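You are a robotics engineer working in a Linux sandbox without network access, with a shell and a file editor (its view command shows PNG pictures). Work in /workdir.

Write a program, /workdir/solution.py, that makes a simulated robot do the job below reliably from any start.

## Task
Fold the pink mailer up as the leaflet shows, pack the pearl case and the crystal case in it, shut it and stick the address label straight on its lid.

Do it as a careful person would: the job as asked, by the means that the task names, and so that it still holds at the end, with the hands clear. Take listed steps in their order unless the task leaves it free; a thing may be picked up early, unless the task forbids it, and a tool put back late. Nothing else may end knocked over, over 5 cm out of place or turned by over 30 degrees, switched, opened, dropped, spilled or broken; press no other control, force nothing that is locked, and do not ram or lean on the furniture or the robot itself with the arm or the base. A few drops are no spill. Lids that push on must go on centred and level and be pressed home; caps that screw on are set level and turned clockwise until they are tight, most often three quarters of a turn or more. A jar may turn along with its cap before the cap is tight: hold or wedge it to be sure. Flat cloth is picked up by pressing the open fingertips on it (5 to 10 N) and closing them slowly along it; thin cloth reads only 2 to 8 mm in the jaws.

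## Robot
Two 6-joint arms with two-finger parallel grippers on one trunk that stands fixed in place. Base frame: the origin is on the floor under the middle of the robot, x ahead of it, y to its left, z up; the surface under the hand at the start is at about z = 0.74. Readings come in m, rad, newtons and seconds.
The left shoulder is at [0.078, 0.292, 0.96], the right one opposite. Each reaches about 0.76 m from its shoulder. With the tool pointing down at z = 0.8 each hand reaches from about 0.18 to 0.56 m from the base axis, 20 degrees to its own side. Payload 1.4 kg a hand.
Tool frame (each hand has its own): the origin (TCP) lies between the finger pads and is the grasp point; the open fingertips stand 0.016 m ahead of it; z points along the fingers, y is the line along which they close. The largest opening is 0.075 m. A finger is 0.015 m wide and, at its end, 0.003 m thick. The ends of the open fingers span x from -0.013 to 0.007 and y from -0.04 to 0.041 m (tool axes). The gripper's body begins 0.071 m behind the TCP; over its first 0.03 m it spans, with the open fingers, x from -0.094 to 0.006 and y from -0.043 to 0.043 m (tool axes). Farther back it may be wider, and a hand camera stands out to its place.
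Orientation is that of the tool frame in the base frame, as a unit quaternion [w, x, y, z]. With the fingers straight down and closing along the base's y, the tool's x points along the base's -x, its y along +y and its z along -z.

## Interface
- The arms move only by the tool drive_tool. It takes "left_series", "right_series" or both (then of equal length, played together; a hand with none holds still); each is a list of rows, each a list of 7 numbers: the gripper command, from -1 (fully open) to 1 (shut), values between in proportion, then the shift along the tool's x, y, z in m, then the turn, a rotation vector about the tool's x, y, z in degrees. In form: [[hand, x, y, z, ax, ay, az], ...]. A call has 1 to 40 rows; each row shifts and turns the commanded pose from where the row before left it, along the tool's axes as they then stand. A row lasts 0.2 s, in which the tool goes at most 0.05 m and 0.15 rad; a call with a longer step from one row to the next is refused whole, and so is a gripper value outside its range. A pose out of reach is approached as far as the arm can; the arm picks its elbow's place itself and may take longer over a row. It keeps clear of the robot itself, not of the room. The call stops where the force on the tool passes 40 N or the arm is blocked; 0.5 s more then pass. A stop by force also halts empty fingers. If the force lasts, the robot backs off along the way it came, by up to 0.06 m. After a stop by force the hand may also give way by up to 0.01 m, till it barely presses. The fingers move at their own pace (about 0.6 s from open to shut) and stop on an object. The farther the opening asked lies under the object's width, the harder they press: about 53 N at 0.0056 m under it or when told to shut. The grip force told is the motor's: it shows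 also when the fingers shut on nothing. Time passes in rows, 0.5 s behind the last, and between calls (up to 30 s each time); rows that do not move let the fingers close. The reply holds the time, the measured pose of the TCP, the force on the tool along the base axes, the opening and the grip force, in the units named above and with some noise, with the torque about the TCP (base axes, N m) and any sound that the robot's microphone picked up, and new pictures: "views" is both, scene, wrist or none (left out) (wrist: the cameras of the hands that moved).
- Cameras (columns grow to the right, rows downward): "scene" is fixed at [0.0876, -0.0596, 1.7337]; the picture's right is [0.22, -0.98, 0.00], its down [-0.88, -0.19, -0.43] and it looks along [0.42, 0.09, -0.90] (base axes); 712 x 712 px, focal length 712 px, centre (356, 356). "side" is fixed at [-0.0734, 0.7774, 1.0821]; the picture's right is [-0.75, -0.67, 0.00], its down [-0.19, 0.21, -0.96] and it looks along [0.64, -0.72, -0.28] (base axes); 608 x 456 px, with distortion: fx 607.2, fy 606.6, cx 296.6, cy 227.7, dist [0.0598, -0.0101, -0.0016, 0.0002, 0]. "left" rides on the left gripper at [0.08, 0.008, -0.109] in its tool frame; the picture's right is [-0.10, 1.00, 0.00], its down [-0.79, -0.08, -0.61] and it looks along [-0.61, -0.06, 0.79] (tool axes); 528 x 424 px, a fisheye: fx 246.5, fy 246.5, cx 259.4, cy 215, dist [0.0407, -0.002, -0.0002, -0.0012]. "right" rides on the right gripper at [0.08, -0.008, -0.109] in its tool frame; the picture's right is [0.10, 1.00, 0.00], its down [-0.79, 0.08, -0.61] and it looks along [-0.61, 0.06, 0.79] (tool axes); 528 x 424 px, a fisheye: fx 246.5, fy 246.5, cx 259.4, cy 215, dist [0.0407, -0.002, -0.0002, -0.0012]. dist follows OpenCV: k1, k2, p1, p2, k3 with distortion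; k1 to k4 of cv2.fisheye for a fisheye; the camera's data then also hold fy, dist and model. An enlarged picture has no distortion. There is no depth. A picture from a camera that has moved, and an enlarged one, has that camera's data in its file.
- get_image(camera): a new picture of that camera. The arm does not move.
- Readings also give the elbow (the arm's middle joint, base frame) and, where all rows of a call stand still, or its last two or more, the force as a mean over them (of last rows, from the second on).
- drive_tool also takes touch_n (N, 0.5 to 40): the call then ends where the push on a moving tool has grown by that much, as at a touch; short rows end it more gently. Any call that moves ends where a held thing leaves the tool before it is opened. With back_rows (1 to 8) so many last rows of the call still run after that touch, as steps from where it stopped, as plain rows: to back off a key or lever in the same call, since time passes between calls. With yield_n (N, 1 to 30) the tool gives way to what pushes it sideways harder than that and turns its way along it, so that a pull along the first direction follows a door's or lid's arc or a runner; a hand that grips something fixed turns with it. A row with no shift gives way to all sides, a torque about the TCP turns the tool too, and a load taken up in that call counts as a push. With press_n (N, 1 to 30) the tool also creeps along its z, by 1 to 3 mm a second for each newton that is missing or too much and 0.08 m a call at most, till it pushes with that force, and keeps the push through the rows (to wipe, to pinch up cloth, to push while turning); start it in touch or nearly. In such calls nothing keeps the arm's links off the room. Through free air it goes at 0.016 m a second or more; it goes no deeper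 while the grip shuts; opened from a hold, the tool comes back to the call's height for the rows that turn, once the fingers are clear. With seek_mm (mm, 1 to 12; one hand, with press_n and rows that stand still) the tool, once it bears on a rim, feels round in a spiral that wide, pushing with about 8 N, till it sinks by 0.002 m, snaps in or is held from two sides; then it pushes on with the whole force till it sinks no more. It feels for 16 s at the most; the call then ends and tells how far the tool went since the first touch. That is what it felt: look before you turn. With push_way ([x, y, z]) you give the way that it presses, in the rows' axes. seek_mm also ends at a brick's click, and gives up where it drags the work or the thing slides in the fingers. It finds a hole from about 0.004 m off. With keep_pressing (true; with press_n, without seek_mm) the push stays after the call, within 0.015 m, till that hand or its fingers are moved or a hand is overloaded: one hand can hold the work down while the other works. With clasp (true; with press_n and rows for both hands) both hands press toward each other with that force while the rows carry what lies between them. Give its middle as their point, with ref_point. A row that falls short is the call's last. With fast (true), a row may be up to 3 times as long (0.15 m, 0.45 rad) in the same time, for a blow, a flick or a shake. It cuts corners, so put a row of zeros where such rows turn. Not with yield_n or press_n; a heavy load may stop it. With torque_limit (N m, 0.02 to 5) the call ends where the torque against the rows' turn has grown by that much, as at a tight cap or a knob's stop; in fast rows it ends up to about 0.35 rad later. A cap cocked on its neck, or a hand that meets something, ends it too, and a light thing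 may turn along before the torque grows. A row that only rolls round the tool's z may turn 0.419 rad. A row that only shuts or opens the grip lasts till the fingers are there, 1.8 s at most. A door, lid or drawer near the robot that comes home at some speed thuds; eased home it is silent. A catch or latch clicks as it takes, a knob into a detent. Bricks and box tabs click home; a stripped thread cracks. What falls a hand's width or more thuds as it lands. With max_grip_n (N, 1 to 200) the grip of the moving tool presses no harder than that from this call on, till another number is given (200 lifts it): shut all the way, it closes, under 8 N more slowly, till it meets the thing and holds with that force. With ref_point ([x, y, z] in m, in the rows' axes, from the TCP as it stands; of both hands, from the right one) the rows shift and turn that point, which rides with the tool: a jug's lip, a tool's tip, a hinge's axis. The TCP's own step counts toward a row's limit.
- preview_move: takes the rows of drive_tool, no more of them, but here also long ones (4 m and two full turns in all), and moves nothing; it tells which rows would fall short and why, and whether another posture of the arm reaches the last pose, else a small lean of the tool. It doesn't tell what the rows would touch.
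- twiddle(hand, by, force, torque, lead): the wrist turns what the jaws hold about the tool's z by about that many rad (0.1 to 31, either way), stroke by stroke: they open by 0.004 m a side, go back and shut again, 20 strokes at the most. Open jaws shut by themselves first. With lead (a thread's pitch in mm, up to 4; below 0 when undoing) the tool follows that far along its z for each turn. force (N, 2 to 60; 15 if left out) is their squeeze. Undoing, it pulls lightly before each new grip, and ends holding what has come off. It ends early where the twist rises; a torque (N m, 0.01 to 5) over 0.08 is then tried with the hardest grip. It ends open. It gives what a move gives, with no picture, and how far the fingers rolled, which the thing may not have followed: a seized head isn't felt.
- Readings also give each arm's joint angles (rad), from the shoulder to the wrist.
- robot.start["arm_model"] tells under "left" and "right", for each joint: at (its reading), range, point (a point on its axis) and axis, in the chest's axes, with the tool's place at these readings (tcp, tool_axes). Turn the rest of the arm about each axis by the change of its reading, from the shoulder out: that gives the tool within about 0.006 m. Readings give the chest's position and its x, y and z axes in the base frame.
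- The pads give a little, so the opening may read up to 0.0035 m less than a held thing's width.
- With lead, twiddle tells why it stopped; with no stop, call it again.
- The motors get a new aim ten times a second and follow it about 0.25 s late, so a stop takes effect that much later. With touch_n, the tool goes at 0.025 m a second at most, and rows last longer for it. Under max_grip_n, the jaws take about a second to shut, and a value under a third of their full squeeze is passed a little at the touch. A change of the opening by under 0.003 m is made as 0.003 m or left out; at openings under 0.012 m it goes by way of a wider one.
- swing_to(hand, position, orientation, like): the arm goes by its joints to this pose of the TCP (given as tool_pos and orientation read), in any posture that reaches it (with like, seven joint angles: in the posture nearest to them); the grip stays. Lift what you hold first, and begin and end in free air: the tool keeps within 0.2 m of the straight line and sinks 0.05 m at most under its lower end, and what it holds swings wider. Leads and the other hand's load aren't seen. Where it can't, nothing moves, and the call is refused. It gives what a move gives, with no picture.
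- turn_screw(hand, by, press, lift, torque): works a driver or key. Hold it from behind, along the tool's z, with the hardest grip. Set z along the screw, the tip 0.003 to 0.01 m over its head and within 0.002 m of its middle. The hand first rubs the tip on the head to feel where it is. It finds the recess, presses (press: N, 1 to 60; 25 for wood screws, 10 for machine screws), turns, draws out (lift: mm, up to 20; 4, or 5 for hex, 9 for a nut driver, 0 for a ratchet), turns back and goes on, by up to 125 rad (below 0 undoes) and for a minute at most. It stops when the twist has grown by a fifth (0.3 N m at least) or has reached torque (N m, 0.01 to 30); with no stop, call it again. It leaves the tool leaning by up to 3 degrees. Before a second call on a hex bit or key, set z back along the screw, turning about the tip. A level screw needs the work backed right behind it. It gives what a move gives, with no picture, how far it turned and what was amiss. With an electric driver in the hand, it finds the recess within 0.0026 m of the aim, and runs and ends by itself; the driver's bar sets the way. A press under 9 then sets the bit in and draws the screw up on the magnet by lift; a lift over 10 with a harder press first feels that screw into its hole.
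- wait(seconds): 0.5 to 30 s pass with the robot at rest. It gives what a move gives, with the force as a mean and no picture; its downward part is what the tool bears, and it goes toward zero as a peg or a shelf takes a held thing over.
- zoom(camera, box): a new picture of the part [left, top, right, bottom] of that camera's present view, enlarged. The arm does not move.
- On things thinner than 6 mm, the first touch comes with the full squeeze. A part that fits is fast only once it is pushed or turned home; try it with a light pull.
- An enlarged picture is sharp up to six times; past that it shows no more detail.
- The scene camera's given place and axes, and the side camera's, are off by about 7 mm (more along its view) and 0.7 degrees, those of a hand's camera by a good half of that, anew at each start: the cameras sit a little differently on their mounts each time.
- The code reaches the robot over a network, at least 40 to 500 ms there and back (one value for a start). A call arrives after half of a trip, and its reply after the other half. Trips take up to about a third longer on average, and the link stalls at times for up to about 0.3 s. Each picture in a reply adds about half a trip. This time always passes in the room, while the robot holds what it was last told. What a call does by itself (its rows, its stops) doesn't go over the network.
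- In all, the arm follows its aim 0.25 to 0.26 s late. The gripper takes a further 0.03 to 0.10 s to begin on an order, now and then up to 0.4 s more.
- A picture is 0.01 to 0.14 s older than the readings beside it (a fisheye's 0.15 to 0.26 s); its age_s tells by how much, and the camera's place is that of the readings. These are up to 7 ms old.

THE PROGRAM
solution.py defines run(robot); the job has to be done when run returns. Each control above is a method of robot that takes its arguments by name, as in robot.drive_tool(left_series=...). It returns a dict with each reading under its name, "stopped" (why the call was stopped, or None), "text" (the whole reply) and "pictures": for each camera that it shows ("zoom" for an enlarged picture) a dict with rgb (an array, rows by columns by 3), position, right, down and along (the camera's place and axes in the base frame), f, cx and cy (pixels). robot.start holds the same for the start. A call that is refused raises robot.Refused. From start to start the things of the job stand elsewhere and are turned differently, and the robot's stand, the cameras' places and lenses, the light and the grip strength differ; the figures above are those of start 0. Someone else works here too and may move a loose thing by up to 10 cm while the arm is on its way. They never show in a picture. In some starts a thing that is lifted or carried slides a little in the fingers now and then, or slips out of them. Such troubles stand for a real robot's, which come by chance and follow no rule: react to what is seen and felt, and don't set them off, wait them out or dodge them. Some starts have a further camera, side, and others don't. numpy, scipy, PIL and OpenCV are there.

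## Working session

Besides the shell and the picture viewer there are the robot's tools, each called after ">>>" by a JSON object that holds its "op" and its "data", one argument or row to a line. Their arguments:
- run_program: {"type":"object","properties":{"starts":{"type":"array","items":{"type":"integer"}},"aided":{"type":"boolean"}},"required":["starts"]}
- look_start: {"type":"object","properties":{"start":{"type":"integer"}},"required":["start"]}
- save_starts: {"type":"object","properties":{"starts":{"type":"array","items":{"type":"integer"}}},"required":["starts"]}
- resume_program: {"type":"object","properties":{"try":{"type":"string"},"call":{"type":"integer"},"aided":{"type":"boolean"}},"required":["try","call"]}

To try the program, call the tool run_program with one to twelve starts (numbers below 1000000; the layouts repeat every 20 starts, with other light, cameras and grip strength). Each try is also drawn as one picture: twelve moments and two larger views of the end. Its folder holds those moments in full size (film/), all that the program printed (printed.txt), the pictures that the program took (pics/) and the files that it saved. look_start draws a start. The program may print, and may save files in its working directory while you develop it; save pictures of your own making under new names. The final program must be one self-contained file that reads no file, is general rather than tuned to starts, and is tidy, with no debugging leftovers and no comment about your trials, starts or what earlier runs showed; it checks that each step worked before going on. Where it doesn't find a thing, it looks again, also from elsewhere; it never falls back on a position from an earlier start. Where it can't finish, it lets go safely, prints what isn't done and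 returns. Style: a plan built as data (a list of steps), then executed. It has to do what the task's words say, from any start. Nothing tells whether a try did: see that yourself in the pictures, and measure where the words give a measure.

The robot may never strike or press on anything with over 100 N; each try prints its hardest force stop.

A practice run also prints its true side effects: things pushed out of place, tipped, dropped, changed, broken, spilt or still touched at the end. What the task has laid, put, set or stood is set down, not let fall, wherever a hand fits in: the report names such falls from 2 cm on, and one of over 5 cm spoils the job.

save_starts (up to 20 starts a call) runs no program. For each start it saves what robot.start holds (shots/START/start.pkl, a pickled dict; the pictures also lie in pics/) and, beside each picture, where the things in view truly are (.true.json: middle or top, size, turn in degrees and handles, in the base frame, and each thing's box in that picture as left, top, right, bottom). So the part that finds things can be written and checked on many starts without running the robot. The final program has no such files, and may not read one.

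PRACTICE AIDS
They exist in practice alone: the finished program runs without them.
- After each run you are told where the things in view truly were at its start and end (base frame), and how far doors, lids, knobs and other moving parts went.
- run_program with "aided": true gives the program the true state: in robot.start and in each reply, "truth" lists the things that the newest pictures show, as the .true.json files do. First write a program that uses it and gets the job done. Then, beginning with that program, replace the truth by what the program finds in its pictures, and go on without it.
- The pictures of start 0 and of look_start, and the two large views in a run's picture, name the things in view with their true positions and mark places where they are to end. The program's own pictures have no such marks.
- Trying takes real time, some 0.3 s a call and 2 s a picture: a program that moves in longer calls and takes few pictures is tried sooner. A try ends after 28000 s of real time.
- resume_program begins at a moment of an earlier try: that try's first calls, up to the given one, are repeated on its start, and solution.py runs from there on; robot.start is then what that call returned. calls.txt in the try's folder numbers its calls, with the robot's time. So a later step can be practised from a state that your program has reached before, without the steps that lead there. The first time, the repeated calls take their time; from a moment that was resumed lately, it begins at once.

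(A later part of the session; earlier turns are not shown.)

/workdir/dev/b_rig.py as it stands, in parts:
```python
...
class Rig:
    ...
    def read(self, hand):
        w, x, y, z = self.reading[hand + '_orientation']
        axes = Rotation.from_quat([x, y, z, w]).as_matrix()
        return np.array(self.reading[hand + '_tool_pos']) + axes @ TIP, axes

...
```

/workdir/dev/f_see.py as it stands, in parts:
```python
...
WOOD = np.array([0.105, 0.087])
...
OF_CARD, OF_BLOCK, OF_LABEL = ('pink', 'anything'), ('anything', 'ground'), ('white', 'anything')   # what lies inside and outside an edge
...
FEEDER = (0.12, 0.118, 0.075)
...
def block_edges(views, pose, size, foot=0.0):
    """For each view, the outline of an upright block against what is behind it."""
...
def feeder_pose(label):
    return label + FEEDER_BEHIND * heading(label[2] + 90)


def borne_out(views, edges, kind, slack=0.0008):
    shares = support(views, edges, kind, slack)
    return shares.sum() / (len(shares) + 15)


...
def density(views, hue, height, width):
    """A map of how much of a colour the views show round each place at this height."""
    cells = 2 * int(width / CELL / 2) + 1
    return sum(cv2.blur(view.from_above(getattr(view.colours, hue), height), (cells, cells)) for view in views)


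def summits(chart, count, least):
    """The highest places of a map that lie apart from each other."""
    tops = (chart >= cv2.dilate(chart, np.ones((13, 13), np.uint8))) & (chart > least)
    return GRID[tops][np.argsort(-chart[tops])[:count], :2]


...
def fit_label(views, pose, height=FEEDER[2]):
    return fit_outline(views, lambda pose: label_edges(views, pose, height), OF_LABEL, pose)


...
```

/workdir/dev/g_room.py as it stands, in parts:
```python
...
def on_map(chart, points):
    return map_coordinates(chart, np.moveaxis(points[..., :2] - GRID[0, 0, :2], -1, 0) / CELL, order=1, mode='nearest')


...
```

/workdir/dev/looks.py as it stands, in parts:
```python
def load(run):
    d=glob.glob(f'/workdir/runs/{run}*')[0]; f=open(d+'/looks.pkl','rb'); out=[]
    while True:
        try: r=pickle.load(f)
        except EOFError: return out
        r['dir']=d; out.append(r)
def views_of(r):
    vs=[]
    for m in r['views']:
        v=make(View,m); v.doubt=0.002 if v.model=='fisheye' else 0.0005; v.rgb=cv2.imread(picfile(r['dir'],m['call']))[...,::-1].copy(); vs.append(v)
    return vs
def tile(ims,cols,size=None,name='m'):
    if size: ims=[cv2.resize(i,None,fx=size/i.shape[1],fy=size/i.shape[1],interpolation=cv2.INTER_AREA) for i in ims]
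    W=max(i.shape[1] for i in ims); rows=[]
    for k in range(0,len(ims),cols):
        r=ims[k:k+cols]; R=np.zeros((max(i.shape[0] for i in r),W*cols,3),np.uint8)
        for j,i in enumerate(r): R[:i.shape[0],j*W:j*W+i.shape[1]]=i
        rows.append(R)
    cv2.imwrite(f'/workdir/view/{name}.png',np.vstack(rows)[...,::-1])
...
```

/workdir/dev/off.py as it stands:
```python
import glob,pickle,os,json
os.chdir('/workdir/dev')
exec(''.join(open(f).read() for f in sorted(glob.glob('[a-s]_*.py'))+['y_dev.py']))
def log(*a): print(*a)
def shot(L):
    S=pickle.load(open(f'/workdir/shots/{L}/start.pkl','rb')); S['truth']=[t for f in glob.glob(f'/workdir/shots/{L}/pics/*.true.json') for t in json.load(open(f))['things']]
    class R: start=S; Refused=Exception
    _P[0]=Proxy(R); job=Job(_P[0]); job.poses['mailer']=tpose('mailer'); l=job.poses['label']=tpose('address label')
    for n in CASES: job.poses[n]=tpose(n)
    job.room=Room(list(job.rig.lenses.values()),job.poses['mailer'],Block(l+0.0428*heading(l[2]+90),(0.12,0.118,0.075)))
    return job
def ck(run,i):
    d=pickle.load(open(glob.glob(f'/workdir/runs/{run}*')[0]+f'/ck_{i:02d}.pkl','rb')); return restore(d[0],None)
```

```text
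truly, at the end (base frame, m): pink mailer middle [0.278, -0.149, 0.741], turned -158.0 degrees; pearl case middle [0.35, 0.066, 0.748], turned -157.0 degrees; pink mailer inside top [0.279, -0.153, 0.742], turned -158.0 degrees; crystal case middle [0.565, 0.102, 0.748], turned -16.0 degrees; address label middle [0.405, -0.351, 0.903], turned 0.0 degrees; pink mailer tuck flap middle [0.366, -0.364, 0.741], turned to -0.0 degrees (shut 90.0, open 0.0); pink mailer lid middle [0.337, -0.295, 0.741], turned to -0.0 degrees (shut 90.0, open 0.0); pink mailer left lid wing middle [0.432, -0.257, 0.741], turned to 0.0 degrees (shut 90.0, open 0.0); pink mailer right lid wing middle [0.243, -0.335, 0.741], turned to 0.0 degrees (shut 90.0, open 0.0); pink mailer back wall middle [0.308, -0.223, 0.741], turned to -0.0 degrees (shut 90.0, open 0.0); leaflet middle [0.64, -0.322, 0.873], turned -130.0 degrees; pink mailer left back ear middle [0.411, -0.179, 0.741], turned to 0.0 degrees (shut 90.0, open 0.0); pink mailer left front ear middle [0.352, -0.034, 0.741], turned to -0.0 degrees (shut 90.0, open 0.0); pink mailer right back ear middle [0.204, -0.263, 0.741], turned to 0.0 degrees (shut 90.0, open 0.0); pink mailer front wall middle [0.248, -0.076, 0.741], turned to 0.0 degrees (shut 90.0, open 0.0); pink mailer left outer wall middle [0.388, -0.104, 0.741], turned to -0.0 degrees (shut 90.0, open 0.0)
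truly, parts that move: pink mailer tuck flap turns from 90 (shut) to 0 (open) degrees: -0 at the start, -0 to -0 on the way, -0 at the end; pink mailer lid turns from 90 (shut) to 0 (open) degrees: -0 at the start, -0 to -0 on the way, -0 at the end; pink mailer front wall turns from 90 (shut) to 0 (open) degrees: 0 at the start, 0 to 0 on the way, 0 at the end; pink mailer right lid wing turns from 90 (shut) to 0 (open) degrees: 0 at the start, 0 to 0 on the way, 0 at the end; pink mailer left front ear turns from 90 (shut) to 0 (open) degrees: -0 at the start, -0 to -0 on the way, -0 at the end; pink mailer back wall turns from 90 (shut) to 0 (open) degrees: -0 at the start, -0 to -0 on the way, -0 at the end; pink mailer right back ear turns from 90 (shut) to 0 (open) degrees: 0 at the start, 0 to 0 on the way, 0 at the end; pink mailer left lid wing turns from 90 (shut) to 0 (open) degrees: 0 at the start, 0 to 0 on the way, 0 at the end

start 1242: the program ran to its end; ended at 166 s after 109 calls; force stops 0; side effects: parcel label is still touched; picture: runs/129_start1242/film.png
truly, at the start (base frame, m): pink mailer middle [0.278, -0.149, 0.741], turned -158.0 degrees; pearl case middle [0.35, 0.066, 0.748], turned -157.0 degrees; pink mailer inside top [0.279, -0.153, 0.742], turned -158.0 degrees; crystal case middle [0.565, 0.102, 0.748], turned -16.0 degrees; address label middle [0.141, -0.522, 0.815], turned -166.0 degrees; pink mailer front wall middle [0.248, -0.076, 0.741], turned to 0.0 degrees (shut 90.0, open 0.0); pink mailer left front ear middle [0.352, -0.034, 0.741], turned to -0.0 degrees (shut 90.0, open 0.0); pink mailer right lid wing middle [0.243, -0.334, 0.741], turned to 0.0 degrees (shut 90.0, open 0.0);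 pink mailer right back ear middle [0.204, -0.263, 0.741], turned to 0.0 degrees (shut 90.0, open 0.0); pink mailer lid middle [0.337, -0.295, 0.741], turned to -0.0 degrees (shut 90.0, open 0.0); pink mailer back wall middle [0.308, -0.223, 0.741], turned to -0.0 degrees (shut 90.0, open 0.0); pink mailer left outer wall middle [0.388, -0.104, 0.741], turned to -0.0 degrees (shut 90.0, open 0.0); pink mailer left wall top middle [0.416, -0.092, 0.741], turned to 0.0 degrees (shut 90.0, open 0.0); pink mailer tuck flap middle [0.366, -0.364, 0.741], turned to -0.0 degrees (shut 90.0, open 0.0); pink mailer right front ear middle [0.145, -0.119, 0.741], turned to -0.0 degrees (shut 90.0, open 0.0); pink mailer right outer wall middle [0.167, -0.194, 0.741], turned to -0.0 degrees (shut 90.0, open 0.0)
truly, at the end (base frame, m): pink mailer middle [0.278, -0.149, 0.741], turned -158.0 degrees; pearl case middle [0.35, 0.066, 0.748], turned -157.0 degrees; pink mailer inside top [0.279, -0.153, 0.742], turned -158.0 degrees; crystal case middle [0.565, 0.102, 0.748], turned -16.0 degrees; address label middle [0.408, -0.351, 0.903], turned 0.0 degrees; pink mailer tuck flap middle [0.366, -0.364, 0.741], turned to -0.0 degrees (shut 90.0, open 0.0); pink mailer lid middle [0.337, -0.295, 0.741], turned to -0.0 degrees (shut 90.0, open 0.0); pink mailer left lid wing middle [0.432, -0.257, 0.741], turned to 0.0 degrees (shut 90.0, open 0.0); pink mailer right lid wing middle [0.243, -0.334, 0.741], turned to 0.0 degrees (shut 90.0, open 0.0); pink mailer back wall middle [0.308, -0.223, 0.741], turned to -0.0 degrees (shut 90.0, open 0.0); leaflet middle [0.64, -0.322, 0.873], turned -130.0 degrees; pink mailer left back ear middle [0.411, -0.179, 0.741], turned to 0.0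 degrees (shut 90.0, open 0.0); pink mailer left front ear middle [0.352, -0.034, 0.741], turned to -0.0 degrees (shut 90.0, open 0.0); pink mailer right back ear middle [0.204, -0.263, 0.741], turned to 0.0 degrees (shut 90.0, open 0.0); pink mailer front wall middle [0.248, -0.076, 0.741], turned to 0.0 degrees (shut 90.0, open 0.0); pink mailer left outer wall middle [0.388, -0.104, 0.741], turned to -0.0 degrees (shut 90.0, open 0.0)
truly, parts that move: pink mailer front wall turns from 90 (shut) to 0 (open) degrees: 0 at the start, 0 to 0 on the way, 0 at the end; pink mailer left front ear turns from 90 (shut) to 0 (open) degrees: -0 at the start, -0 to -0 on the way, -0 at the end; pink mailer right lid wing turns from 90 (shut) to 0 (open) degrees: 0 at the start, 0 to 0 on the way, 0 at the end; pink mailer right back ear turns from 90 (shut) to 0 (open) degrees: 0 at the start, 0 to 0 on the way, 0 at the end; pink mailer lid turns from 90 (shut) to 0 (open) degrees: -0 at the start, -0 to -0 on the way, -0 at the end; pink mailer back wall turns from 90 (shut) to 0 (open) degrees: -0 at the start, -0 to -0 on the way, -0 at the end; pink mailer left outer wall turns from 90 (shut) to 0 (open) degrees: -0 at the start, -0 to -0 on the way, -0 at the end; pink mailer left wall top turns from 90 (shut) to 0 (open) degrees: 0 at the start, 0 to 0 on the way, 0 at the end

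start 1262: the program ran to its end; ended at 196 s after 105 calls; force stops 0; side effects: parcel label is still touched; picture: runs/129_start1262/film.png
truly, at the start (base frame, m): pink mailer middle [0.278, -0.149, 0.741], turned -158.0 degrees; pearl case middle [0.35, 0.066, 0.748], turned -157.0 degrees; pink mailer inside top [0.279, -0.153, 0.742], turned -158.0 degrees; crystal case middle [0.565, 0.102, 0.748], turned -16.0 degrees; address label middle [0.141, -0.522, 0.815], turned -166.0 degrees; pink mailer lid middle [0.337, -0.295, 0.741], turned to -0.0 degrees (shut 90.0, open 0.0); pink mailer back wall middle [0.308, -0.223, 0.741], turned to -0.0 degrees (shut 90.0, open 0.0); pink mailer right lid wing middle [0.243, -0.335, 0.741], turned to 0.0 degrees (shut 90.0, open 0.0); pink mailer right back ear middle [0.204, -0.263, 0.741], turned to 0.0 degrees (shut 90.0, open 0.0); pink mailer tuck flap middle [0.366, -0.364, 0.741], turned to -0.0 degrees (shut 90.0, open 0.0); pink mailer right outer wall middle [0.167, -0.194, 0.741], turned to -0.0 degrees (shut 90.0, open 0.0); pink mailer left lid wing middle [0.432, -0.257, 0.741], turned to 0.0 degrees (shut 90.0, open 0.0); pink mailer right wall top middle [0.139, -0.205, 0.741], turned to 0.0 degrees (shut 90.0, open 0.0); pink mailer left back ear middle [0.411, -0.179, 0.741], turned to 0.0 degrees (shut 90.0, open 0.0); pink mailer right inner wall middle [0.112, -0.217, 0.741], turned to 0.0 degrees (shut 90.0, open 0.0); pink mailer front wall middle [0.248, -0.076, 0.741], turned to 0.0 degrees (shut 90.0, open 0.0)
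truly, at the end (base frame, m): pink mailer middle [0.278, -0.149, 0.741], turned -158.0 degrees; pearl case middle [0.35, 0.066, 0.748], turned -157.0 degrees; pink mailer inside top [0.279, -0.153, 0.742], turned -158.0 degrees; crystal case middle [0.565, 0.102, 0.748], turned -16.0 degrees; address label middle [0.405, -0.35, 0.905], turned -180.0 degrees; pink mailer tuck flap middle [0.366, -0.364, 0.741], turned to -0.0 degrees (shut 90.0, open 0.0); pink mailer lid middle [0.337, -0.295, 0.741], turned to -0.0 degrees (shut 90.0, open 0.0); pink mailer left lid wing middle [0.432, -0.257, 0.741], turned to 0.0 degrees (shut 90.0, open 0.0); pink mailer back wall middle [0.308, -0.223, 0.741], turned to -0.0 degrees (shut 90.0, open 0.0); pink mailer right lid wing middle [0.243, -0.335, 0.741], turned to 0.0 degrees (shut 90.0, open 0.0); leaflet middle [0.64, -0.322, 0.873], turned -130.0 degrees; pink mailer left back ear middle [0.411, -0.179, 0.741], turned to 0.0 degrees (shut 90.0, open 0.0); pink mailer left front ear middle [0.352, -0.034, 0.741], turned to -0.0 degrees (shut 90.0, open 0.0); pink mailer right back ear middle [0.204, -0.263, 0.741], turned to 0.0 degrees (shut 90.0, open 0.0); pink mailer front wall middle [0.248, -0.076, 0.741], turned to 0.0 degrees (shut 90.0, open 0.0); pink mailer left outer wall middle [0.388, -0.104, 0.741], turned to -0.0 degrees (shut 90.0, open 0.0)
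truly, parts that move: pink mailer lid turns from 90 (shut) to 0 (open) degrees: -0 at the start, -0 to -0 on the way, -0 at the end; pink mailer back wall turns from 90 (shut) to 0 (open) degrees: -0 at the start, -0 to -0 on the way, -0 at the end; pink mailer right lid wing turns from 90 (shut) to 0 (open) degrees: 0 at the start, 0 to 0 on the way, 0 at the end; pink mailer right back ear turns from 90 (shut) to 0 (open) degrees: 0 at the start, 0 to 0 on the way, 0 at the end; pink mailer tuck flap turns from 90 (shut) to 0 (open) degrees: -0 at the start, -0 to -0 on the way, -0 at the end; pink mailer right outer wall turns from 90 (shut) to 0 (open) degrees: -0 at the start, -0 to -0 on the way, -0 at the end; pink mailer left lid wing turns from 90 (shut) to 0 (open) degrees: 0 at the start, 0 to 0 on the way, 0 at the end; pink mailer right wall top turns from 90 (shut) to 0 (open) degrees: 0 at the start, 0 to 0 on the way, 0 at the end

start 1064: the program ran to its end; ended at 154 s after 107 calls; force stops 0; side effects: none; picture: runs/129_start1064/film.png
truly, at the start (base frame, m): pink mailer middle [0.337, 0.062, 0.741], turned -176.0 degrees; pearl case middle [0.447, 0.237, 0.748], turned -33.0 degrees; pink mailer inside top [0.338, 0.058, 0.742], turned -176.0 degrees; crystal case middle [0.293, 0.25, 0.748], turned -67.0 degrees; address label middle [0.241, -0.32, 0.815], turned -83.0 degrees; pink mailer lid middle [0.349, -0.095, 0.741], turned to -0.0 degrees (shut 90.0, open 0.0); pink mailer back wall middle [0.343, -0.017, 0.741], turned to -0.0 degrees (shut 90.0, open 0.0); pink mailer right lid wing middle [0.247, -0.104, 0.741], turned to 0.0 degrees (shut 90.0, open 0.0); pink mailer tuck flap middle [0.354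, -0.169, 0.741], turned to -0.0 degrees (shut 90.0, open 0.0); pink mailer right back ear middle [0.232, -0.024, 0.741], turned to 0.0 degrees (shut 90.0, open 0.0); pink mailer front wall middle [0.332, 0.141, 0.741], turned to 0.0 degrees (shut 90.0, open 0.0); pink mailer left lid wing middle [0.451, -0.089, 0.741], turned to 0.0 degrees (shut 90.0, open 0.0); pink mailer right front ear middle [0.22, 0.132, 0.741], turned to -0.0 degrees (shut 90.0, open 0.0); pink mailer left back ear middle [0.455, -0.007, 0.741], turned to 0.0 degrees (shut 90.0, open 0.0); pink mailer right outer wall middle [0.218, 0.054, 0.741], turned to -0.0 degrees (shut 90.0, open 0.0); pink mailer left front ear middle [0.443, 0.148, 0.741], turned to -0.0 degrees (shut 90.0, open 0.0)
truly, at the end (base frame, m): pink mailer middle [0.337, 0.062, 0.741], turned -176.0 degrees; pearl case middle [0.447, 0.237, 0.748], turned -33.0 degrees; pink mailer inside top [0.338, 0.058, 0.742], turned -176.0 degrees; crystal case middle [0.293, 0.25, 0.748], turned -67.0 degrees; address label middle [0.241, -0.32, 0.815], turned -83.0 degrees; label feeder middle [0.284, -0.315, 0.777], turned -83.0 degrees; pink mailer tuck flap middle [0.354, -0.169, 0.741], turned to -0.0 degrees (shut 90.0, open 0.0); pink mailer front wall middle [0.332, 0.141, 0.741], turned to 0.0 degrees (shut 90.0, open 0.0); pink mailer left front ear middle [0.443, 0.148, 0.741], turned to -0.0 degrees (shut 90.0, open 0.0); pink mailer lid middle [0.349, -0.095, 0.741], turned to -0.0 degrees (shut 90.0, open 0.0); pink mailer right front ear middle [0.22, 0.132, 0.741], turned to -0.0 degrees (shut 90.0, open 0.0); pink mailer right lid wing middle [0.247, -0.104, 0.741], turned to 0.0 degrees (shut 90.0, open 0.0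); pink mailer left lid wing middle [0.451, -0.089, 0.741], turned to 0.0 degrees (shut 90.0, open 0.0); pink mailer left outer wall middle [0.457, 0.071, 0.741], turned to -0.0 degrees (shut 90.0, open 0.0); pink mailer left wall top middle [0.487, 0.073, 0.741], turned to 0.0 degrees (shut 90.0, open 0.0); pink mailer back wall middle [0.343, -0.017, 0.741], turned to -0.0 degrees (shut 90.0, open 0.0)
truly, parts that move: pink mailer lid turns from 90 (shut) to 0 (open) degrees: -0 at the start, -0 to -0 on the way, -0 at the end; pink mailer back wall turns from 90 (shut) to 0 (open) degrees: -0 at the start, -0 to -0 on the way, -0 at the end; pink mailer right lid wing turns from 90 (shut) to 0 (open) degrees: 0 at the start, 0 to 0 on the way, 0 at the end; pink mailer tuck flap turns from 90 (shut) to 0 (open) degrees: -0 at the start, -0 to -0 on the way, -0 at the end; pink mailer right back ear turns from 90 (shut) to 0 (open) degrees: 0 at the start, 0 to 0 on the way, 0 at the end; pink mailer front wall turns from 90 (shut) to 0 (open) degrees: 0 at the start, 0 to 0 on the way, 0 at the end; pink mailer left lid wing turns from 90 (shut) to 0 (open) degrees: 0 at the start, 0 to 0 on the way, 0 at the end; pink mailer right front ear turns from 90 (shut) to 0 (open) degrees: -0 at the start, -0 to -0 on the way, -0 at the end

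start 1084: the program ran to its end; ended at 174 s after 101 calls; force stops 0; side effects: parcel label is still touched; picture: runs/129_start1084/film.png
truly, at the start (base frame, m): pink mailer middle [0.337, 0.062, 0.741], turned -176.0 degrees; pearl case middle [0.447, 0.237, 0.748], turned -33.0 degrees; pink mailer inside top [0.338, 0.058, 0.742], turned -176.0 degrees; crystal case middle [0.293, 0.25, 0.748], turned -67.0 degrees; address label middle [0.241, -0.32, 0.815], turned -83.0 degrees; pink mailer lid middle [0.349, -0.095, 0.741], turned to -0.0 degrees (shut 90.0, open 0.0); pink mailer front wall middle [0.332, 0.141, 0.741], turned to 0.0 degrees (shut 90.0, open 0.0); pink mailer back wall middle [0.343, -0.017, 0.741], turned to -0.0 degrees (shut 90.0, open 0.0); pink mailer right lid wing middle [0.247, -0.104, 0.741], turned to 0.0 degrees (shut 90.0, open 0.0); pink mailer tuck flap middle [0.354, -0.17, 0.741], turned to -0.0 degrees (shut 90.0, open 0.0); pink mailer left front ear middle [0.443, 0.148, 0.741], turned to -0.0 degrees (shut 90.0, open 0.0); pink mailer right back ear middle [0.232, -0.024, 0.741], turned to 0.0 degrees (shut 90.0, open 0.0); pink mailer left lid wing middle [0.451, -0.089, 0.741], turned to 0.0 degrees (shut 90.0, open 0.0); pink mailer right front ear middle [0.22, 0.132, 0.741], turned to -0.0 degrees (shut 90.0, open 0.0); pink mailer left back ear middle [0.455, -0.007, 0.741], turned to 0.0 degrees (shut 90.0, open 0.0); pink mailer left outer wall middle [0.457, 0.071, 0.741], turned to -0.0 degrees (shut 90.0, open 0.0)
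truly, at the end (base frame, m): pink mailer middle [0.337, 0.062, 0.741], turned -176.0 degrees; pearl case middle [0.447, 0.237, 0.748], turned -33.0 degrees; pink mailer inside top [0.338, 0.058, 0.742], turned -176.0 degrees; crystal case middle [0.293, 0.25, 0.748], turned -67.0 degrees; address label middle [0.392, -0.186, 0.901], turned -180.0 degrees; pink mailer tuck flap middle [0.354, -0.17, 0.741], turned to -0.0 degrees (shut 90.0, open 0.0); pink mailer lid middle [0.349, -0.095, 0.741], turned to -0.0 degrees (shut 90.0, open 0.0); pink mailer left lid wing middle [0.451, -0.089, 0.741], turned to 0.0 degrees (shut 90.0, open 0.0); label feeder middle [0.284, -0.315, 0.777], turned -83.0 degrees; pink mailer front wall middle [0.332, 0.141, 0.741], turned to 0.0 degrees (shut 90.0, open 0.0); pink mailer right lid wing middle [0.247, -0.104, 0.741], turned to 0.0 degrees (shut 90.0, open 0.0); pink mailer back wall middle [0.343, -0.017, 0.741], turned to -0.0 degrees (shut 90.0, open 0.0); pink mailer left back ear middle [0.455, -0.007, 0.741], turned to 0.0 degrees (shut 90.0, open 0.0); pink mailer right front ear middle [0.22, 0.132, 0.741], turned to -0.0 degrees (shut 90.0, open 0.0); pink mailer left front ear middle [0.443, 0.148, 0.741], turned to -0.0 degrees (shut 90.0, open 0.0); pink mailer right back ear middle [0.232, -0.024, 0.741], turned to 0.0 degrees (shut 90.0, open 0.0)
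truly, parts that move: pink mailer lid turns from 90 (shut) to 0 (open) degrees: -0 at the start, -0 to -0 on the way, -0 at the end; pink mailer front wall turns from 90 (shut) to 0 (open) degrees: 0 at the start, 0 to 0 on the way, 0 at the end; pink mailer back wall turns from 90 (shut) to 0 (open) degrees: -0 at the start, -0 to -0 on the way, -0 at the end; pink mailer right lid wing turns from 90 (shut) to 0 (open) degrees: 0 at the start, 0 to 0 on the way, 0 at the end; pink mailer tuck flap turns from 90 (shut) to 0 (open) degrees: -0 at the start, -0 to -0 on the way, -0 at the end; pink mailer left front ear turns from 90 (shut) to 0 (open) degrees: -0 at the start, -0 to -0 on the way, -0 at the end; pink mailer right back ear turns from 90 (shut) to 0 (open) degrees: 0 at the start, 0 to 0 on the way, 0 at the end; pink mailer left lid wing turns from 90 (shut) to 0 (open) degrees: 0 at the start, 0 to 0 on the way, 0 at the end
```

```bash
cd /workdir/dev; cat /tmp/t41.out | tail -3; for r in /workdir/runs/129_*; do echo $r $(grep -c TROUBLE $r/log.txt) $(grep pinch $r/log.txt | head -1); done; cut -c1-220 /workdir/runs/129_start1064/log.txt | tail -28
```

```text
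120_start77 1684
120_start75 1723
120_start74 1797
/workdir/runs/129_start1064 2
/workdir/runs/129_start1084 0 [84] pinch Pinch(hand='right', side=1, tilt=9, roll=-15) -0.012003758571486039
/workdir/runs/129_start1122 0 [88] pinch Pinch(hand='right', side=-1, tilt=9, roll=0) 0.005
/workdir/runs/129_start1142 0 [86] pinch Pinch(hand='right', side=-1, tilt=9, roll=0) 0.005
/workdir/runs/129_start1162 0 [81] pinch Pinch(hand='right', side=-1, tilt=9, roll=0) 0.005
/workdir/runs/129_start1182 0 [88] pinch Pinch(hand='right', side=-1, tilt=9, roll=0) 0.005
/workdir/runs/129_start1202 0 [86] pinch Pinch(hand='right', side=-1, tilt=9, roll=0) 0.005
/workdir/runs/129_start1222 0 [88] pinch Pinch(hand='right', side=-1, tilt=9, roll=0) 0.005
/workdir/runs/129_start1242 0 [88] pinch Pinch(hand='right', side=-1, tilt=9, roll=0) 0.005
/workdir/runs/129_start1262 0 [86] pinch Pinch(hand='right', side=1, tilt=9, roll=0) 0.005
[0] === step 0 measure the arms against the mailer cpu 1 mb 106
[4] blank scene [   0.3521    0.0716 -177.2071] 0.7831421360196102
[48] calibration [   0.3375    0.0617 -176.2362] [0.9 1.2 2.  1.2 1.9 1.4 0.5 0.9 0.5 2.4 1.9 2.  1.7 0.7] [6, 6] [array([-0.3, -0.2, -0.4, -4.4, -1.1, -1.9]), array([-0.4, -0.3, -0.2, -3.3,  1.5, -0.4])]
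[49] camera scene 281 [ 0.0068 -0.0076 -0.0068]
[50] camera side 227 [ 0.0081 -0.002  -0.0021]
[50] === step 1 look round cpu 4 mb 163
[65]   at cryst n12 e2,-2,-3.1 q0.96
[65]   at label n12 e566,-333,93.8 q0.66
[65]   at pearl n12 e1,-2,-0.5 q0.97
[70]   at label n16 e567,-331,97.8 q0.66
[76]   look 337,62,-176 d-0,0,-0 e0,-0,-0.3 q0.86 
[76] === step 2 peel cpu 16 mb 487
[91]   at label n12 e567,-332,93.5 q0.70
[96]   at label n16 e567,-332,93.6 q0.71
[96]   TROUBLE no hand can reach the label
[102]   look 337,62,-176 d-0,-0,0 e0,-0,-0.3 q0.87 
[107]   at label n4 e561,-330,90.7 q0.70
[107]   TROUBLE no hand can reach the label
[107] GIVEN UP
```

```bash
cd /workdir/dev; cat > t42.py <<'E'
exec(open('off.py').read()); exec(open('looks.py').read())
R=load('129_start1064')
r=[r for r in R if r['kind']=='locate' and r['name']=='label'][1]
vs=views_of(r); t=r['truth']['address label']; P=np.r_[t['centre'][:2],t['yaw']]
print(P, fit_label(vs,P), borne_out(vs, block_edges(vs, feeder_pose(P), FEEDER), OF_BLOCK, 0.002))
chart = density(vs, 'white', FEEDER[2], 0.06) * density(vs, 'dark', FEEDER[2], 0.15)
print(summits(chart,8,0.01),chart.max(), on_map(chart,np.r_[P[:2],0][None]))
ims=[]
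for v in vs[:4]+vs[5:6]+vs[9:10]:
    c=v.colours; ims+=[v.rgb,np.dstack([c.white*255,c.wood*255,c.dark*255]).astype(np.uint8)]
    print(v.name,c.usual)
tile(ims,4,400)
E
python3 t42.py; cat g_room.py | head -30; grep -n "^GRID\|^CELL" *.py; cat /tmp/t41.out | tail -1
```

```text
[  0.241  -0.32  -83.   ] (array([  0.2398,  -0.3165, -83.7549]), np.float64(0.6157755037983421)) 0.8471436123290059
[[ 0.805 -0.65 ]
 [ 0.27  -0.315]
 [-0.04  -0.35 ]
 [-0.03   0.375]
 [ 0.055 -0.4  ]
 [ 0.185 -0.065]
 [ 0.63   0.   ]
 [ 0.05   0.455]] 24.848816 [20.8084]
left 78.00998
right 85.09025
scene 81.06949
side 91.15915
right 81.52785
right 83.34399


# ---------------------------------------------------------------- the room that the hands have

Block = namedtuple('Block', 'pose size foot', defaults=(0.0,))
BEAM = [Block((0.085, 0, 0), (0.17, 0.86, 0.085), 0.06), Block((0.0, 0, 0), (0.18, 0.3, 0.6))] + [
    Block((0.078, y, 0), (0.09, 0.1, 0.15), 0.14) for y in (-0.292, 0.292)]
HULL = np.array(  # balls that fill the hand: x, y, z from the fingertips' middle, radius (mm), and which finger they ride on
    [(85, 0, -134, 20, 0), (40, 0, -138, 9, 0), (-43, 0, -125, 30, 0), (-43, 0, -190, 34, 0)]
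    + [(x, side * 35, z, 15, 0) for side in (-1, 1) for x, z in ((-3, -98), (-44, -98), (-84, -93))]
    + [(x, side * y, z, r, side) for side in (-1, 1) for x, y, z, r in (
        (1, 1, -4, 5), (1, 3, -24, 7), (-20, 3, -24, 6), (-2, 7, -48, 11), (-44, 7, -52, 10), (-4, 8, -76, 14), (-82, 8, -78, 15))], float)
BALLS = HULL[:, 3] / 1000
FINGERTIPS = HULL[:, 2] > -10
LEAN_BACK = 0.45    # how far things on the table lean away from the robot per m of height; the leaflet does so by more


def hull(tips, axes, gaps):
    """The middles of the hand's balls."""
    local = HULL[:, :3] / 1000 + np.asarray(gaps)[..., None, None] / 2 * HULL[:, 4:] * Y
    return tips[..., None, :] + local @ np.swapaxes(axes, -1, -2)


def apart(arms, poses):
    """How far the two hands and wrists are from each other at these poses: {hand: (tips, axes, gaps)}."""
    balls = []
    for hand, (tips, axes, gaps) in poses.items():
        (_, _, joint, wrist, _), _ = arms[hand].chain(arms[hand].posture(tips, axes))
        motor = unit(np.cross(wrist - joint, np.cross(UP, wrist - arms[hand].foot)))
        balls.append(np.concatenate([hull(tips, axes, gaps), np.stack([joint, wrist, wrist + 0.07 * motor], -2)], -2))
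a_core.py:204:CELL = 0.005
a_core.py:205:GRID = np.stack(np.broadcast_arrays(np.arange(-0.1, 0.95, CELL)[:, None], np.arange(-0.75, 0.75, CELL), TABLE), -1)
120_start74 1797
```

View /workdir/view/m.png

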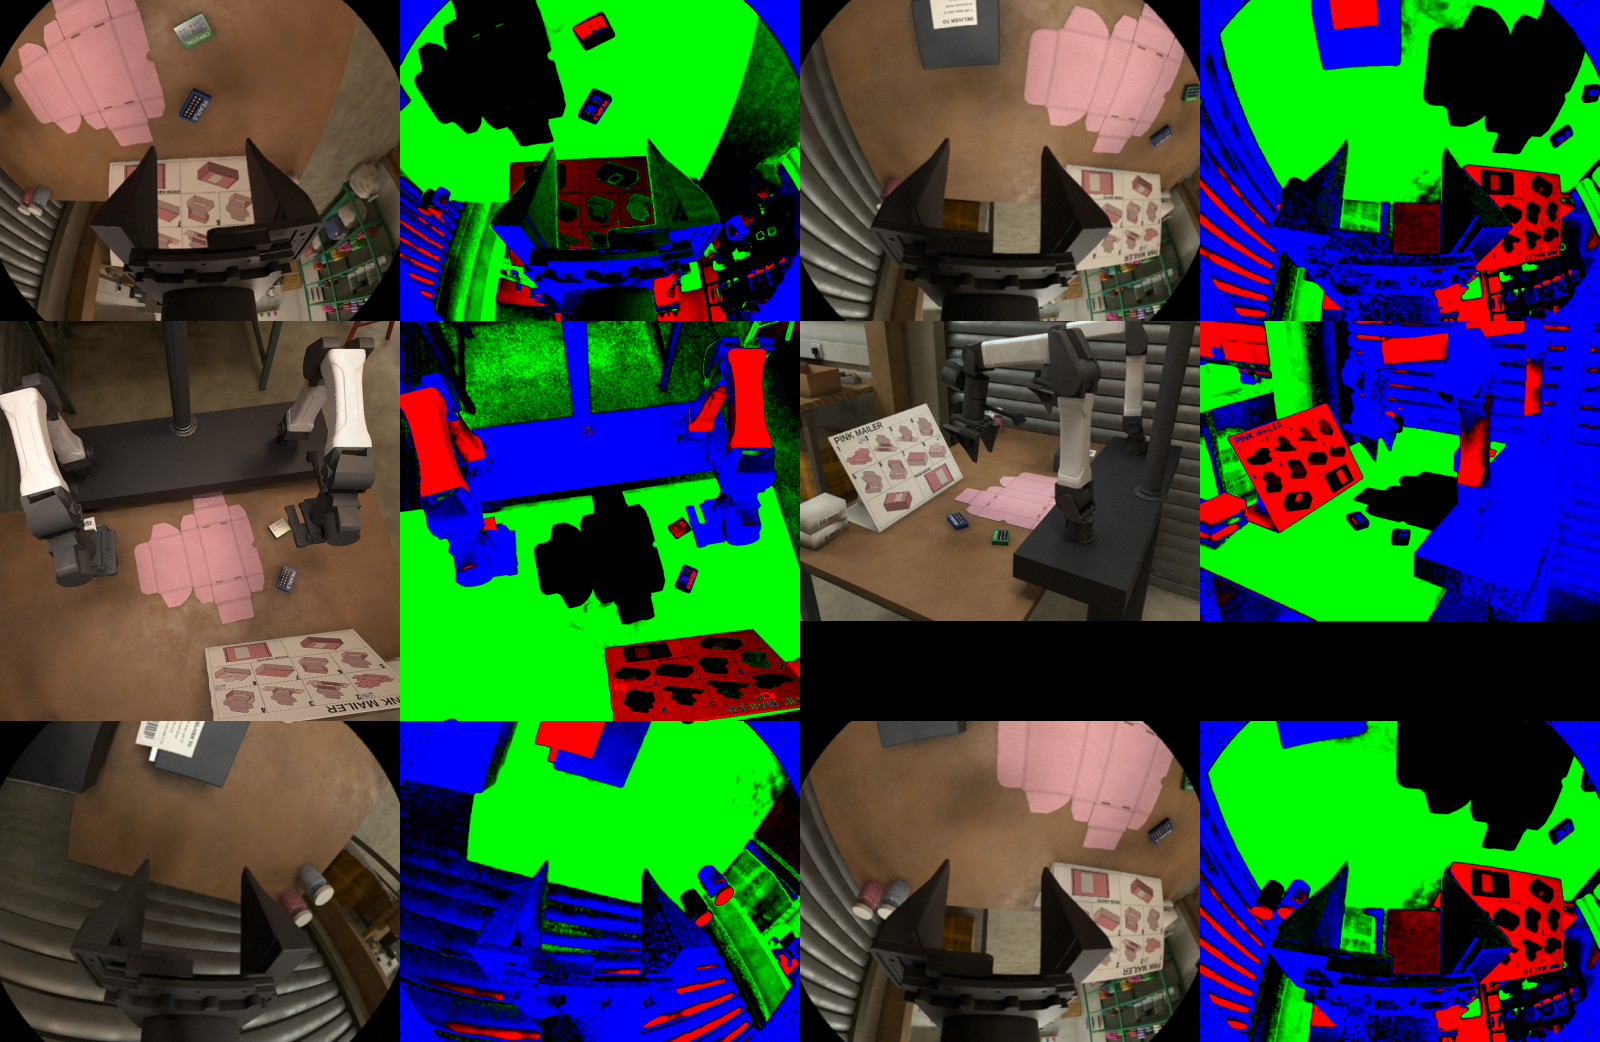

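```bash
cd /workdir/dev; cat > t43.py <<'E'
import pickle,numpy as np,collections
O=pickle.load(open('/tmp/tints.pkl','rb')); WOOD=np.array([0.105,0.087])
print(len(O))
D=collections.defaultdict(list)
for o in O:
    t=o['tint'].astype(np.float32); l=o['light'].astype(np.float32)
    table=(np.abs(t-WOOD)<0.04).all(-1)&(l>40)
    off=np.median(t[table],0)-WOOD if table.mean()>0.02 else np.zeros(2)
    D[o['run'],o['name']].append(np.r_[o['pk'],off,o['pk']-off])
for k,v in D.items():
    if k[1] in('left','right'):
        v=np.array(v)*1000; print(k[0][4:],k[1][0],len(v),'pink',np.nanmedian(v[:,:2],0).round(),'off',np.nanmedian(v[:,2:4],0).round(),'offsd',np.nanstd(v[:,2:4],0).round(),'corr',np.nanmedian(v[:,4:],0).round(),'p90y',np.nanpercentile(v[:,5],90).round())
E
python3 t43.py; cat /tmp/t41.out | wc -l; grep -n "class View" -A62 a_core.py | grep -n -i "colours" ; grep -n "def see" -A22 b_rig.py
```

```text
1797
26
16:223-    def colours(self):
17:224-        return Colours(self.rgb)
177:    def see(self, name, points=None, border=10):
178-        """A new view of a camera, put where the camera truly is; with points, enlarged round them. None if they are out of it."""
179-        if points is None:
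180-            picture = self.call('get_image', camera=name)['pictures'][name]
181-        else:
182-            lens, (position, axes, _) = self.lenses[name], self.camera(name)
183-            pixels = lens.lens((np.reshape(points, (-1, 3)) - position) @ axes)
184-            low, high = np.maximum(pixels.min(0) - border, 0), np.minimum(pixels.max(0) + border, lens.size)
185-            if (high - low).min() < border:
186-                return None
187-            picture = self.call('zoom', camera=name, box=[int(v) for v in (*low, *high)])['pictures']['zoom']
188-        view, (position, axes, given) = View(picture), self.camera(name)
189-        view.position, view.axes = position, axes @ given.T @ view.axes
190-        return viewTraceback (most recent call last):
  File "/workdir/dev/t43.py", line 9, in <module>
    D[o['run'],o['name']].append(np.r_[o['pk'],off,o['pk']-off])
                                 ~~~~~^^^^^^^^^^^^^^^^^^^^^^^^^
    res = self.concatenate(tuple(objs), axis=axis)
ValueError: all the input arrays must have same number of dimensions, but the array at index 0 has 2 dimension(s) and the array at index 1 has 1 dimension(s)
```

```bash
cd /workdir/dev; sed -n 204,260p a_core.py; python3 -c "
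import pickle
O=pickle.load(open('/tmp/tints.pkl','rb')); print(O[0]['pk'].shape,O[0]['pk'],O[1]['pk'].shape)"
```

```text
CELL = 0.005
GRID = np.stack(np.broadcast_arrays(np.arange(-0.1, 0.95, CELL)[:, None], np.arange(-0.75, 0.75, CELL), TABLE), -1)


class View:
    """A picture with its camera's pose and lens."""

    def __init__(self, picture):
        self.rgb = picture['rgb']
        self.size = np.array(self.rgb.shape[1::-1])
        self.position = np.array(picture['position'], float)
        self.axes = orthonormal(np.array([picture['right'], picture['down'], picture['along']], float).T)
        self.focal = np.array([picture['f'], picture.get('fy', picture['f'])], float)
        self.centre = np.array([picture['cx'], picture['cy']], float)
        self.model = picture.get('model')
        self.dist = picture.get('dist')
        self.doubt = 0.002 if self.model == 'fisheye' else 0.0005     # how far the camera may be from its place, m

    @cached_property
    def colours(self):
        return Colours(self.rgb)

    def scale(self, points):
        """Pixels per m at these points."""
        return self.focal[0] / np.linalg.norm(points.mean(0) - self.position)

    def lens(self, local):
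        """Pixels of points that are given in the camera's frame."""
        if self.model == 'fisheye':
            radius = np.hypot(local[..., 0], local[..., 1])
            angle = np.arctan2(radius, local[..., 2])
            bent = angle * (1 + sum(k * angle ** (2 * i + 2) for i, k in enumerate(self.dist)))
            flat = local[..., :2] * (bent / np.maximum(radius, 1e-9))[..., None]
        else:
            flat = local[..., :2] / np.maximum(local[..., 2:], 1e-3)
            if self.model:
                k1, k2, p1, p2, k3 = self.dist
                a, b = flat[..., 0], flat[..., 1]
                r2 = np.minimum(a * a + b * b, 1.5)
                gain = 1 + k1 * r2 + k2 * r2 ** 2 + k3 * r2 ** 3
                flat = np.stack([a * gain + 2 * p1 * a * b + p2 * (r2 + 2 * a * a),
                                 b * gain + p1 * (r2 + 2 * b * b) + 2 * p2 * a * b], -1)
        return flat * self.focal + self.centre

    def project(self, points):
        return self.lens((np.asarray(points) - self.position) @ self.axes)

    def sample(self, image, pixels):
        flat = np.clip(pixels - 0.5, -9, 9999).astype(np.float32)
        return cv2.remap(image, flat[..., 0], flat[..., 1], cv2.INTER_LINEAR, borderValue=0)

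    def inside(self, pixels, border=4):
        return ((pixels > border) & (pixels < self.size - border)).all(-1)

    def from_above(self, image, height=0.0):
        """An image of this view laid on the map's grid, this high over the table."""
        return self.sample(image, self.project(GRID + height * UP))
(2, 1) [[0.17361386]
 [0.02270706]] (2, 1)
```

```bash
cd /workdir/dev; sed -i "s/np.r_\[o\['pk'\],off,o\['pk'\]-off\]/np.r_[o['pk'].ravel(),off,o['pk'].ravel()-off]/" t43.py; python3 t43.py
```

```text
1797
start100 l 24 pink [177.  22.] off [-5. -8.] offsd [4. 9.] corr [184.  31.] p90y 57.0
start100 r 15 pink [118.   3.] off [10. 10.] offsd [2. 2.] corr [109.  -8.] p90y -5.0
start99 l 27 pink [118.  15.] off [-3. 14.] offsd [4. 4.] corr [121.   1.] p90y 20.0
start99 r 26 pink [120.  14.] off [ 2. 18.] offsd [3. 3.] corr [115.  -5.] p90y 23.0
start98 l 24 pink [140.  15.] off [21. 12.] offsd [5. 5.] corr [116.   3.] p90y 26.0
start98 r 22 pink [122.   4.] off [ 9. 10.] offsd [3. 3.] corr [114.  -6.] p90y 12.0
start97 l 34 pink [47.  4.] off [6. 8.] offsd [1. 2.] corr [41. -3.] p90y -2.0
start97 r 32 pink [110.  -3.] off [13.  3.] offsd [1. 1.] corr [97. -6.] p90y -5.0
start96 l 16 pink [109.  -3.] off [-2.  5.] offsd [5. 5.] corr [114.  -5.] p90y 12.0
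start96 r 21 pink [128.   3.] off [13.  6.] offsd [4. 4.] corr [109.  -6.] p90y 33.0
start95 l 13 pink [125.  -1.] off [0. 7.] offsd [5. 6.] corr [123.  -4.] p90y 18.0
start95 r 18 pink [109.  -7.] off [-11.  -3.] offsd [3. 4.] corr [117.  -3.] p90y 13.0
start94 l 16 pink [109.  -7.] off [6. 1.] offsd [5. 4.] corr [107.  -7.] p90y 20.0
start94 r 20 pink [110.  -5.] off [-2. -2.] offsd [4. 3.] corr [112.  -5.] p90y 13.0
start93 l 17 pink [117.  13.] off [-1.  7.] offsd [7. 7.] corr [119.   9.] p90y 22.0
start93 r 16 pink [133.   7.] off [16.  7.] offsd [10.  3.] corr [117.   1.] p90y 16.0
start92 l 23 pink [118.   1.] off [2. 4.] offsd [5. 5.] corr [119.  -1.] p90y 19.0
start92 r 27 pink [103.  -2.] off [-11.   4.] offsd [2. 2.] corr [113.  -8.] p90y 3.0
start91 l 26 pink [140.  17.] off [22. 11.] offsd [4. 4.] corr [116.  -0.] p90y 21.0
start91 r 23 pink [124.   2.] off [6. 2.] offsd [3. 3.] corr [113.  -3.] p90y 17.0
start90 l 25 pink [137.  22.] off [15. 14.] offsd [4. 4.] corr [122.   1.] p90y 20.0
start90 r 25 pink [135.  15.] off [23. 16.] offsd [3. 2.] corr [109.  -3.] p90y 15.0
start89 l 25 pink [115.   1.] off [-5.  1.] offsd [4. 4.] corr [121.  -4.] p90y 18.0
start89 r 24 pink [124.   6.] off [ 6. 11.] offsd [3. 2.] corr [114.  -5.] p90y 13.0
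start88 l 20 pink [128.   5.] off [19. 11.] offsd [4. 4.] corr [110.  -5.] p90y 17.0
start88 r 23 pink [162.  20.] off [27.  2.] offsd [8. 6.] corr [139.  14.] p90y 34.0
start87 l 23 pink [ 89. -17.] off [-22.  -6.] offsd [3. 4.] corr [112.  -8.] p90y 7.0
start87 r 25 pink [128.   2.] off [8. 4.] offsd [2. 2.] corr [119.  -4.] p90y 8.0
start86 l 17 pink [115. -12.] off [11. -5.] offsd [2. 1.] corr [104.  -7.] p90y -5.0
start86 r 17 pink [126.  -0.] off [17.  4.] offsd [1. 1.] corr [110.  -4.] p90y 1.0
start85 l 28 pink [116.   2.] off [13.  7.] offsd [6. 5.] corr [101.  -4.] p90y 18.0
start85 r 20 pink [114.   0.] off [18.  1.] offsd [3. 3.] corr [97. -1.] p90y 19.0
start84 l 26 pink [140.  11.] off [22.  9.] offsd [6. 5.] corr [117.   3.] p90y 24.0
start84 r 22 pink [126.   7.] off [8. 9.] offsd [3. 3.] corr [113.  -4.] p90y 17.0
start83 l 31 pink [134.   4.] off [17.  8.] offsd [3. 3.] corr [118.  -4.] p90y 13.0
start83 r 32 pink [139.   8.] off [17.  9.] offsd [3. 3.] corr [122.  -3.] p90y 20.0
start82 l 24 pink [121.   1.] off [0. 2.] offsd [3. 2.] corr [121.  -2.] p90y 15.0
start82 r 26 pink [116.  -6.] off [-7. -3.] offsd [3. 3.] corr [122.  -4.] p90y 0.0
start81 l 25 pink [136.   8.] off [17.  8.] offsd [5. 5.] corr [114.  -0.] p90y 27.0
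start81 r 22 pink [129.   5.] off [9. 5.] offsd [2. 2.] corr [120.  -1.] p90y 20.0
start80 l 20 pink [136.  11.] off [21. 13.] offsd [7. 6.] corr [118.  -1.] p90y 30.0
start80 r 17 pink [127.  11.] off [17. 12.] offsd [3. 2.] corr [110.  -1.] p90y 11.0
start79 r 2 pink [118.   1.] off [17.  8.] offsd [3. 4.] corr [101.  -6.] p90y -4.0
start79 l 8 pink [225.  17.] off [16.  3.] offsd [4. 2.] corr [211.  16.] p90y 18.0
start78 l 19 pink [124.  -4.] off [12.  3.] offsd [7. 6.] corr [115.  -5.] p90y 22.0
start78 r 16 pink [128.  -7.] off [11. -2.] offsd [3. 4.] corr [118.  -5.] p90y 20.0
start77 l 27 pink [127.  17.] off [17. 12.] offsd [7. 6.] corr [113.  -1.] p90y 20.0
start77 r 23 pink [111.  -2.] off [-10.   2.] offsd [3. 3.] corr [119.  -6.] p90y 13.0
start75 l 13 pink [123.  -5.] off [-3.  0.] offsd [6. 6.] corr [124.  -3.] p90y 18.0
start75 r 18 pink [125.  -1.] off [7. 0.] offsd [4. 5.] corr [116.  -0.] p90y 20.0
start74 l 25 pink [74. -8.] off [-20.   5.] offsd [3. 2.] corr [ 94. -14.] p90y 24.0
start74 r 19 pink [ 54. -25.] off [-20. -11.] offsd [3. 2.] corr [ 74. -16.] p90y 8.0
```

```bash
cd /workdir/dev; cat > t43.py <<'E'
import pickle,numpy as np,collections,cv2
O=pickle.load(open('/tmp/tints.pkl','rb')); WOOD=np.array([0.105,0.087]); PINK=np.array([0.115,-0.005])
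def old(t,l,c=0):
    table=(np.abs(t-WOOD-c)<0.04).all(-1)&(l>40)
    return np.median(t[table],0)-WOOD if table.mean()>0.02 else np.zeros(2)
CASTS=np.mgrid[-0.06:0.081:0.01,-0.04:0.051:0.01].reshape(2,-1).T
def new(t,l):
    s=t[l>40][::7]
    wood,pink=((np.abs(s[:,None]-CASTS-c)<0.015).all(-1).mean(0) for c in (WOOD,PINK))
    c=CASTS[np.argmax(wood*(pink+0.01))]
    return old(t,l,c)
D=collections.defaultdict(list)
for o in O:
    t=o['tint'].astype(np.float32); l=o['light'].astype(np.float32)
    D[o['run'],o['name']].append(np.r_[o['pk'].ravel(),old(t,l),new(t,l)])
for k,v in D.items():
    v=np.array(v)*1000; d=np.abs(v[:,2:4]-v[:,4:]).max(1); m=np.median(v[:,4:],0); dev=np.abs(v[:,4:]-m).max(1)
    if d.max()>8 or dev.max()>20: print(k[0][4:],k[1],len(v),'pink',np.nanmedian(v[:,:2],0).round(),'old',np.median(v[:,2:4],0).round(),v[:,2:4].std(0).round(),'new',m.round(),v[:,4:].std(0).round(),'maxdev',dev.max().round(),'n>20',(dev>20).sum())
print(len(D))
E
time python3 t43.py
```

```text
start100 left 24 pink [177.  22.] old [-5. -8.] [4. 9.] new [74. 21.] [11.  7.] maxdev 21.0 n>20 2
start100 side 13 pink [133.   8.] old [32. 18.] [1. 1.] new [38. 23.] [1. 1.] maxdev 2.0 n>20 0
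start99 left 27 pink [118.  15.] old [-3. 14.] [4. 4.] new [-3. 15.] [5. 4.] maxdev 21.0 n>20 1
start97 left 34 pink [47.  4.] old [6. 8.] [1. 2.] new [-55. -12.] [29. 11.] maxdev 65.0 n>20 12
start96 left 16 pink [109.  -3.] old [-2.  5.] [5. 5.] new [-2.  5.] [6. 5.] maxdev 20.0 n>20 1
start95 scene 4 pink [ 93. -16.] old [-36. -16.] [1. 2.] new [-42. -21.] [4. 4.] maxdev 5.0 n>20 0
start94 left 16 pink [109.  -7.] old [6. 1.] [5. 4.] new [6. 1.] [6. 4.] maxdev 20.0 n>20 1
start94 right 20 pink [110.  -5.] old [-2. -2.] [4. 3.] new [-2. -2.] [6. 4.] maxdev 18.0 n>20 0
start93 right 16 pink [133.   7.] old [16.  7.] [10.  3.] new [18.  8.] [3. 3.] maxdev 8.0 n>20 0
start91 left 26 pink [140.  17.] old [22. 11.] [4. 4.] new [24. 13.] [4. 4.] maxdev 16.0 n>20 0
start89 left 25 pink [115.   1.] old [-5.  1.] [4. 4.] new [-6.  1.] [5. 5.] maxdev 23.0 n>20 1
start88 right 23 pink [162.  20.] old [27.  2.] [8. 6.] new [45. 19.] [4. 4.] maxdev 11.0 n>20 0
start87 left 23 pink [ 89. -17.] old [-22.  -6.] [3. 4.] new [-27. -12.] [5. 6.] maxdev 17.0 n>20 0
start84 left 26 pink [140.  11.] old [22.  9.] [6. 5.] new [32. 15.] [6. 4.] maxdev 20.0 n>20 2
start83 side 22 pink [156.  24.] old [33. 13.] [1. 1.] new [39. 19.] [2. 2.] maxdev 5.0 n>20 0
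start82 left 24 pink [121.   1.] old [0. 2.] [3. 2.] new [0. 2.] [24.  9.] maxdev 64.0 n>20 4
start80 left 20 pink [136.  11.] old [21. 13.] [7. 6.] new [27. 17.] [7. 6.] maxdev 21.0 n>20 2
start80 right 17 pink [127.  11.] old [17. 12.] [3. 2.] new [21. 15.] [2. 3.] maxdev 8.0 n>20 0
start80 side 10 pink [139.  17.] old [30. 17.] [14. 10.] new [45. 29.] [2. 2.] maxdev 5.0 n>20 0
start78 left 19 pink [124.  -4.] old [12.  3.] [7. 6.] new [12.  3.] [7. 6.] maxdev 21.0 n>20 2
start75 left 13 pink [123.  -5.] old [-3.  0.] [6. 6.] new [-3.  0.] [7. 7.] maxdev 22.0 n>20 1
start74 left 25 pink [74. -8.] old [-20.   5.] [3. 2.] new [-24.   1.] [7. 5.] maxdev 25.0 n>20 2
start74 right 19 pink [ 54. -25.] old [-20. -11.] [3. 2.] new [-23. -15.] [4. 3.] maxdev 13.0 n>20 0
103
real	0m11.003s
user	0m9.672s
sys	0m1.396s
```

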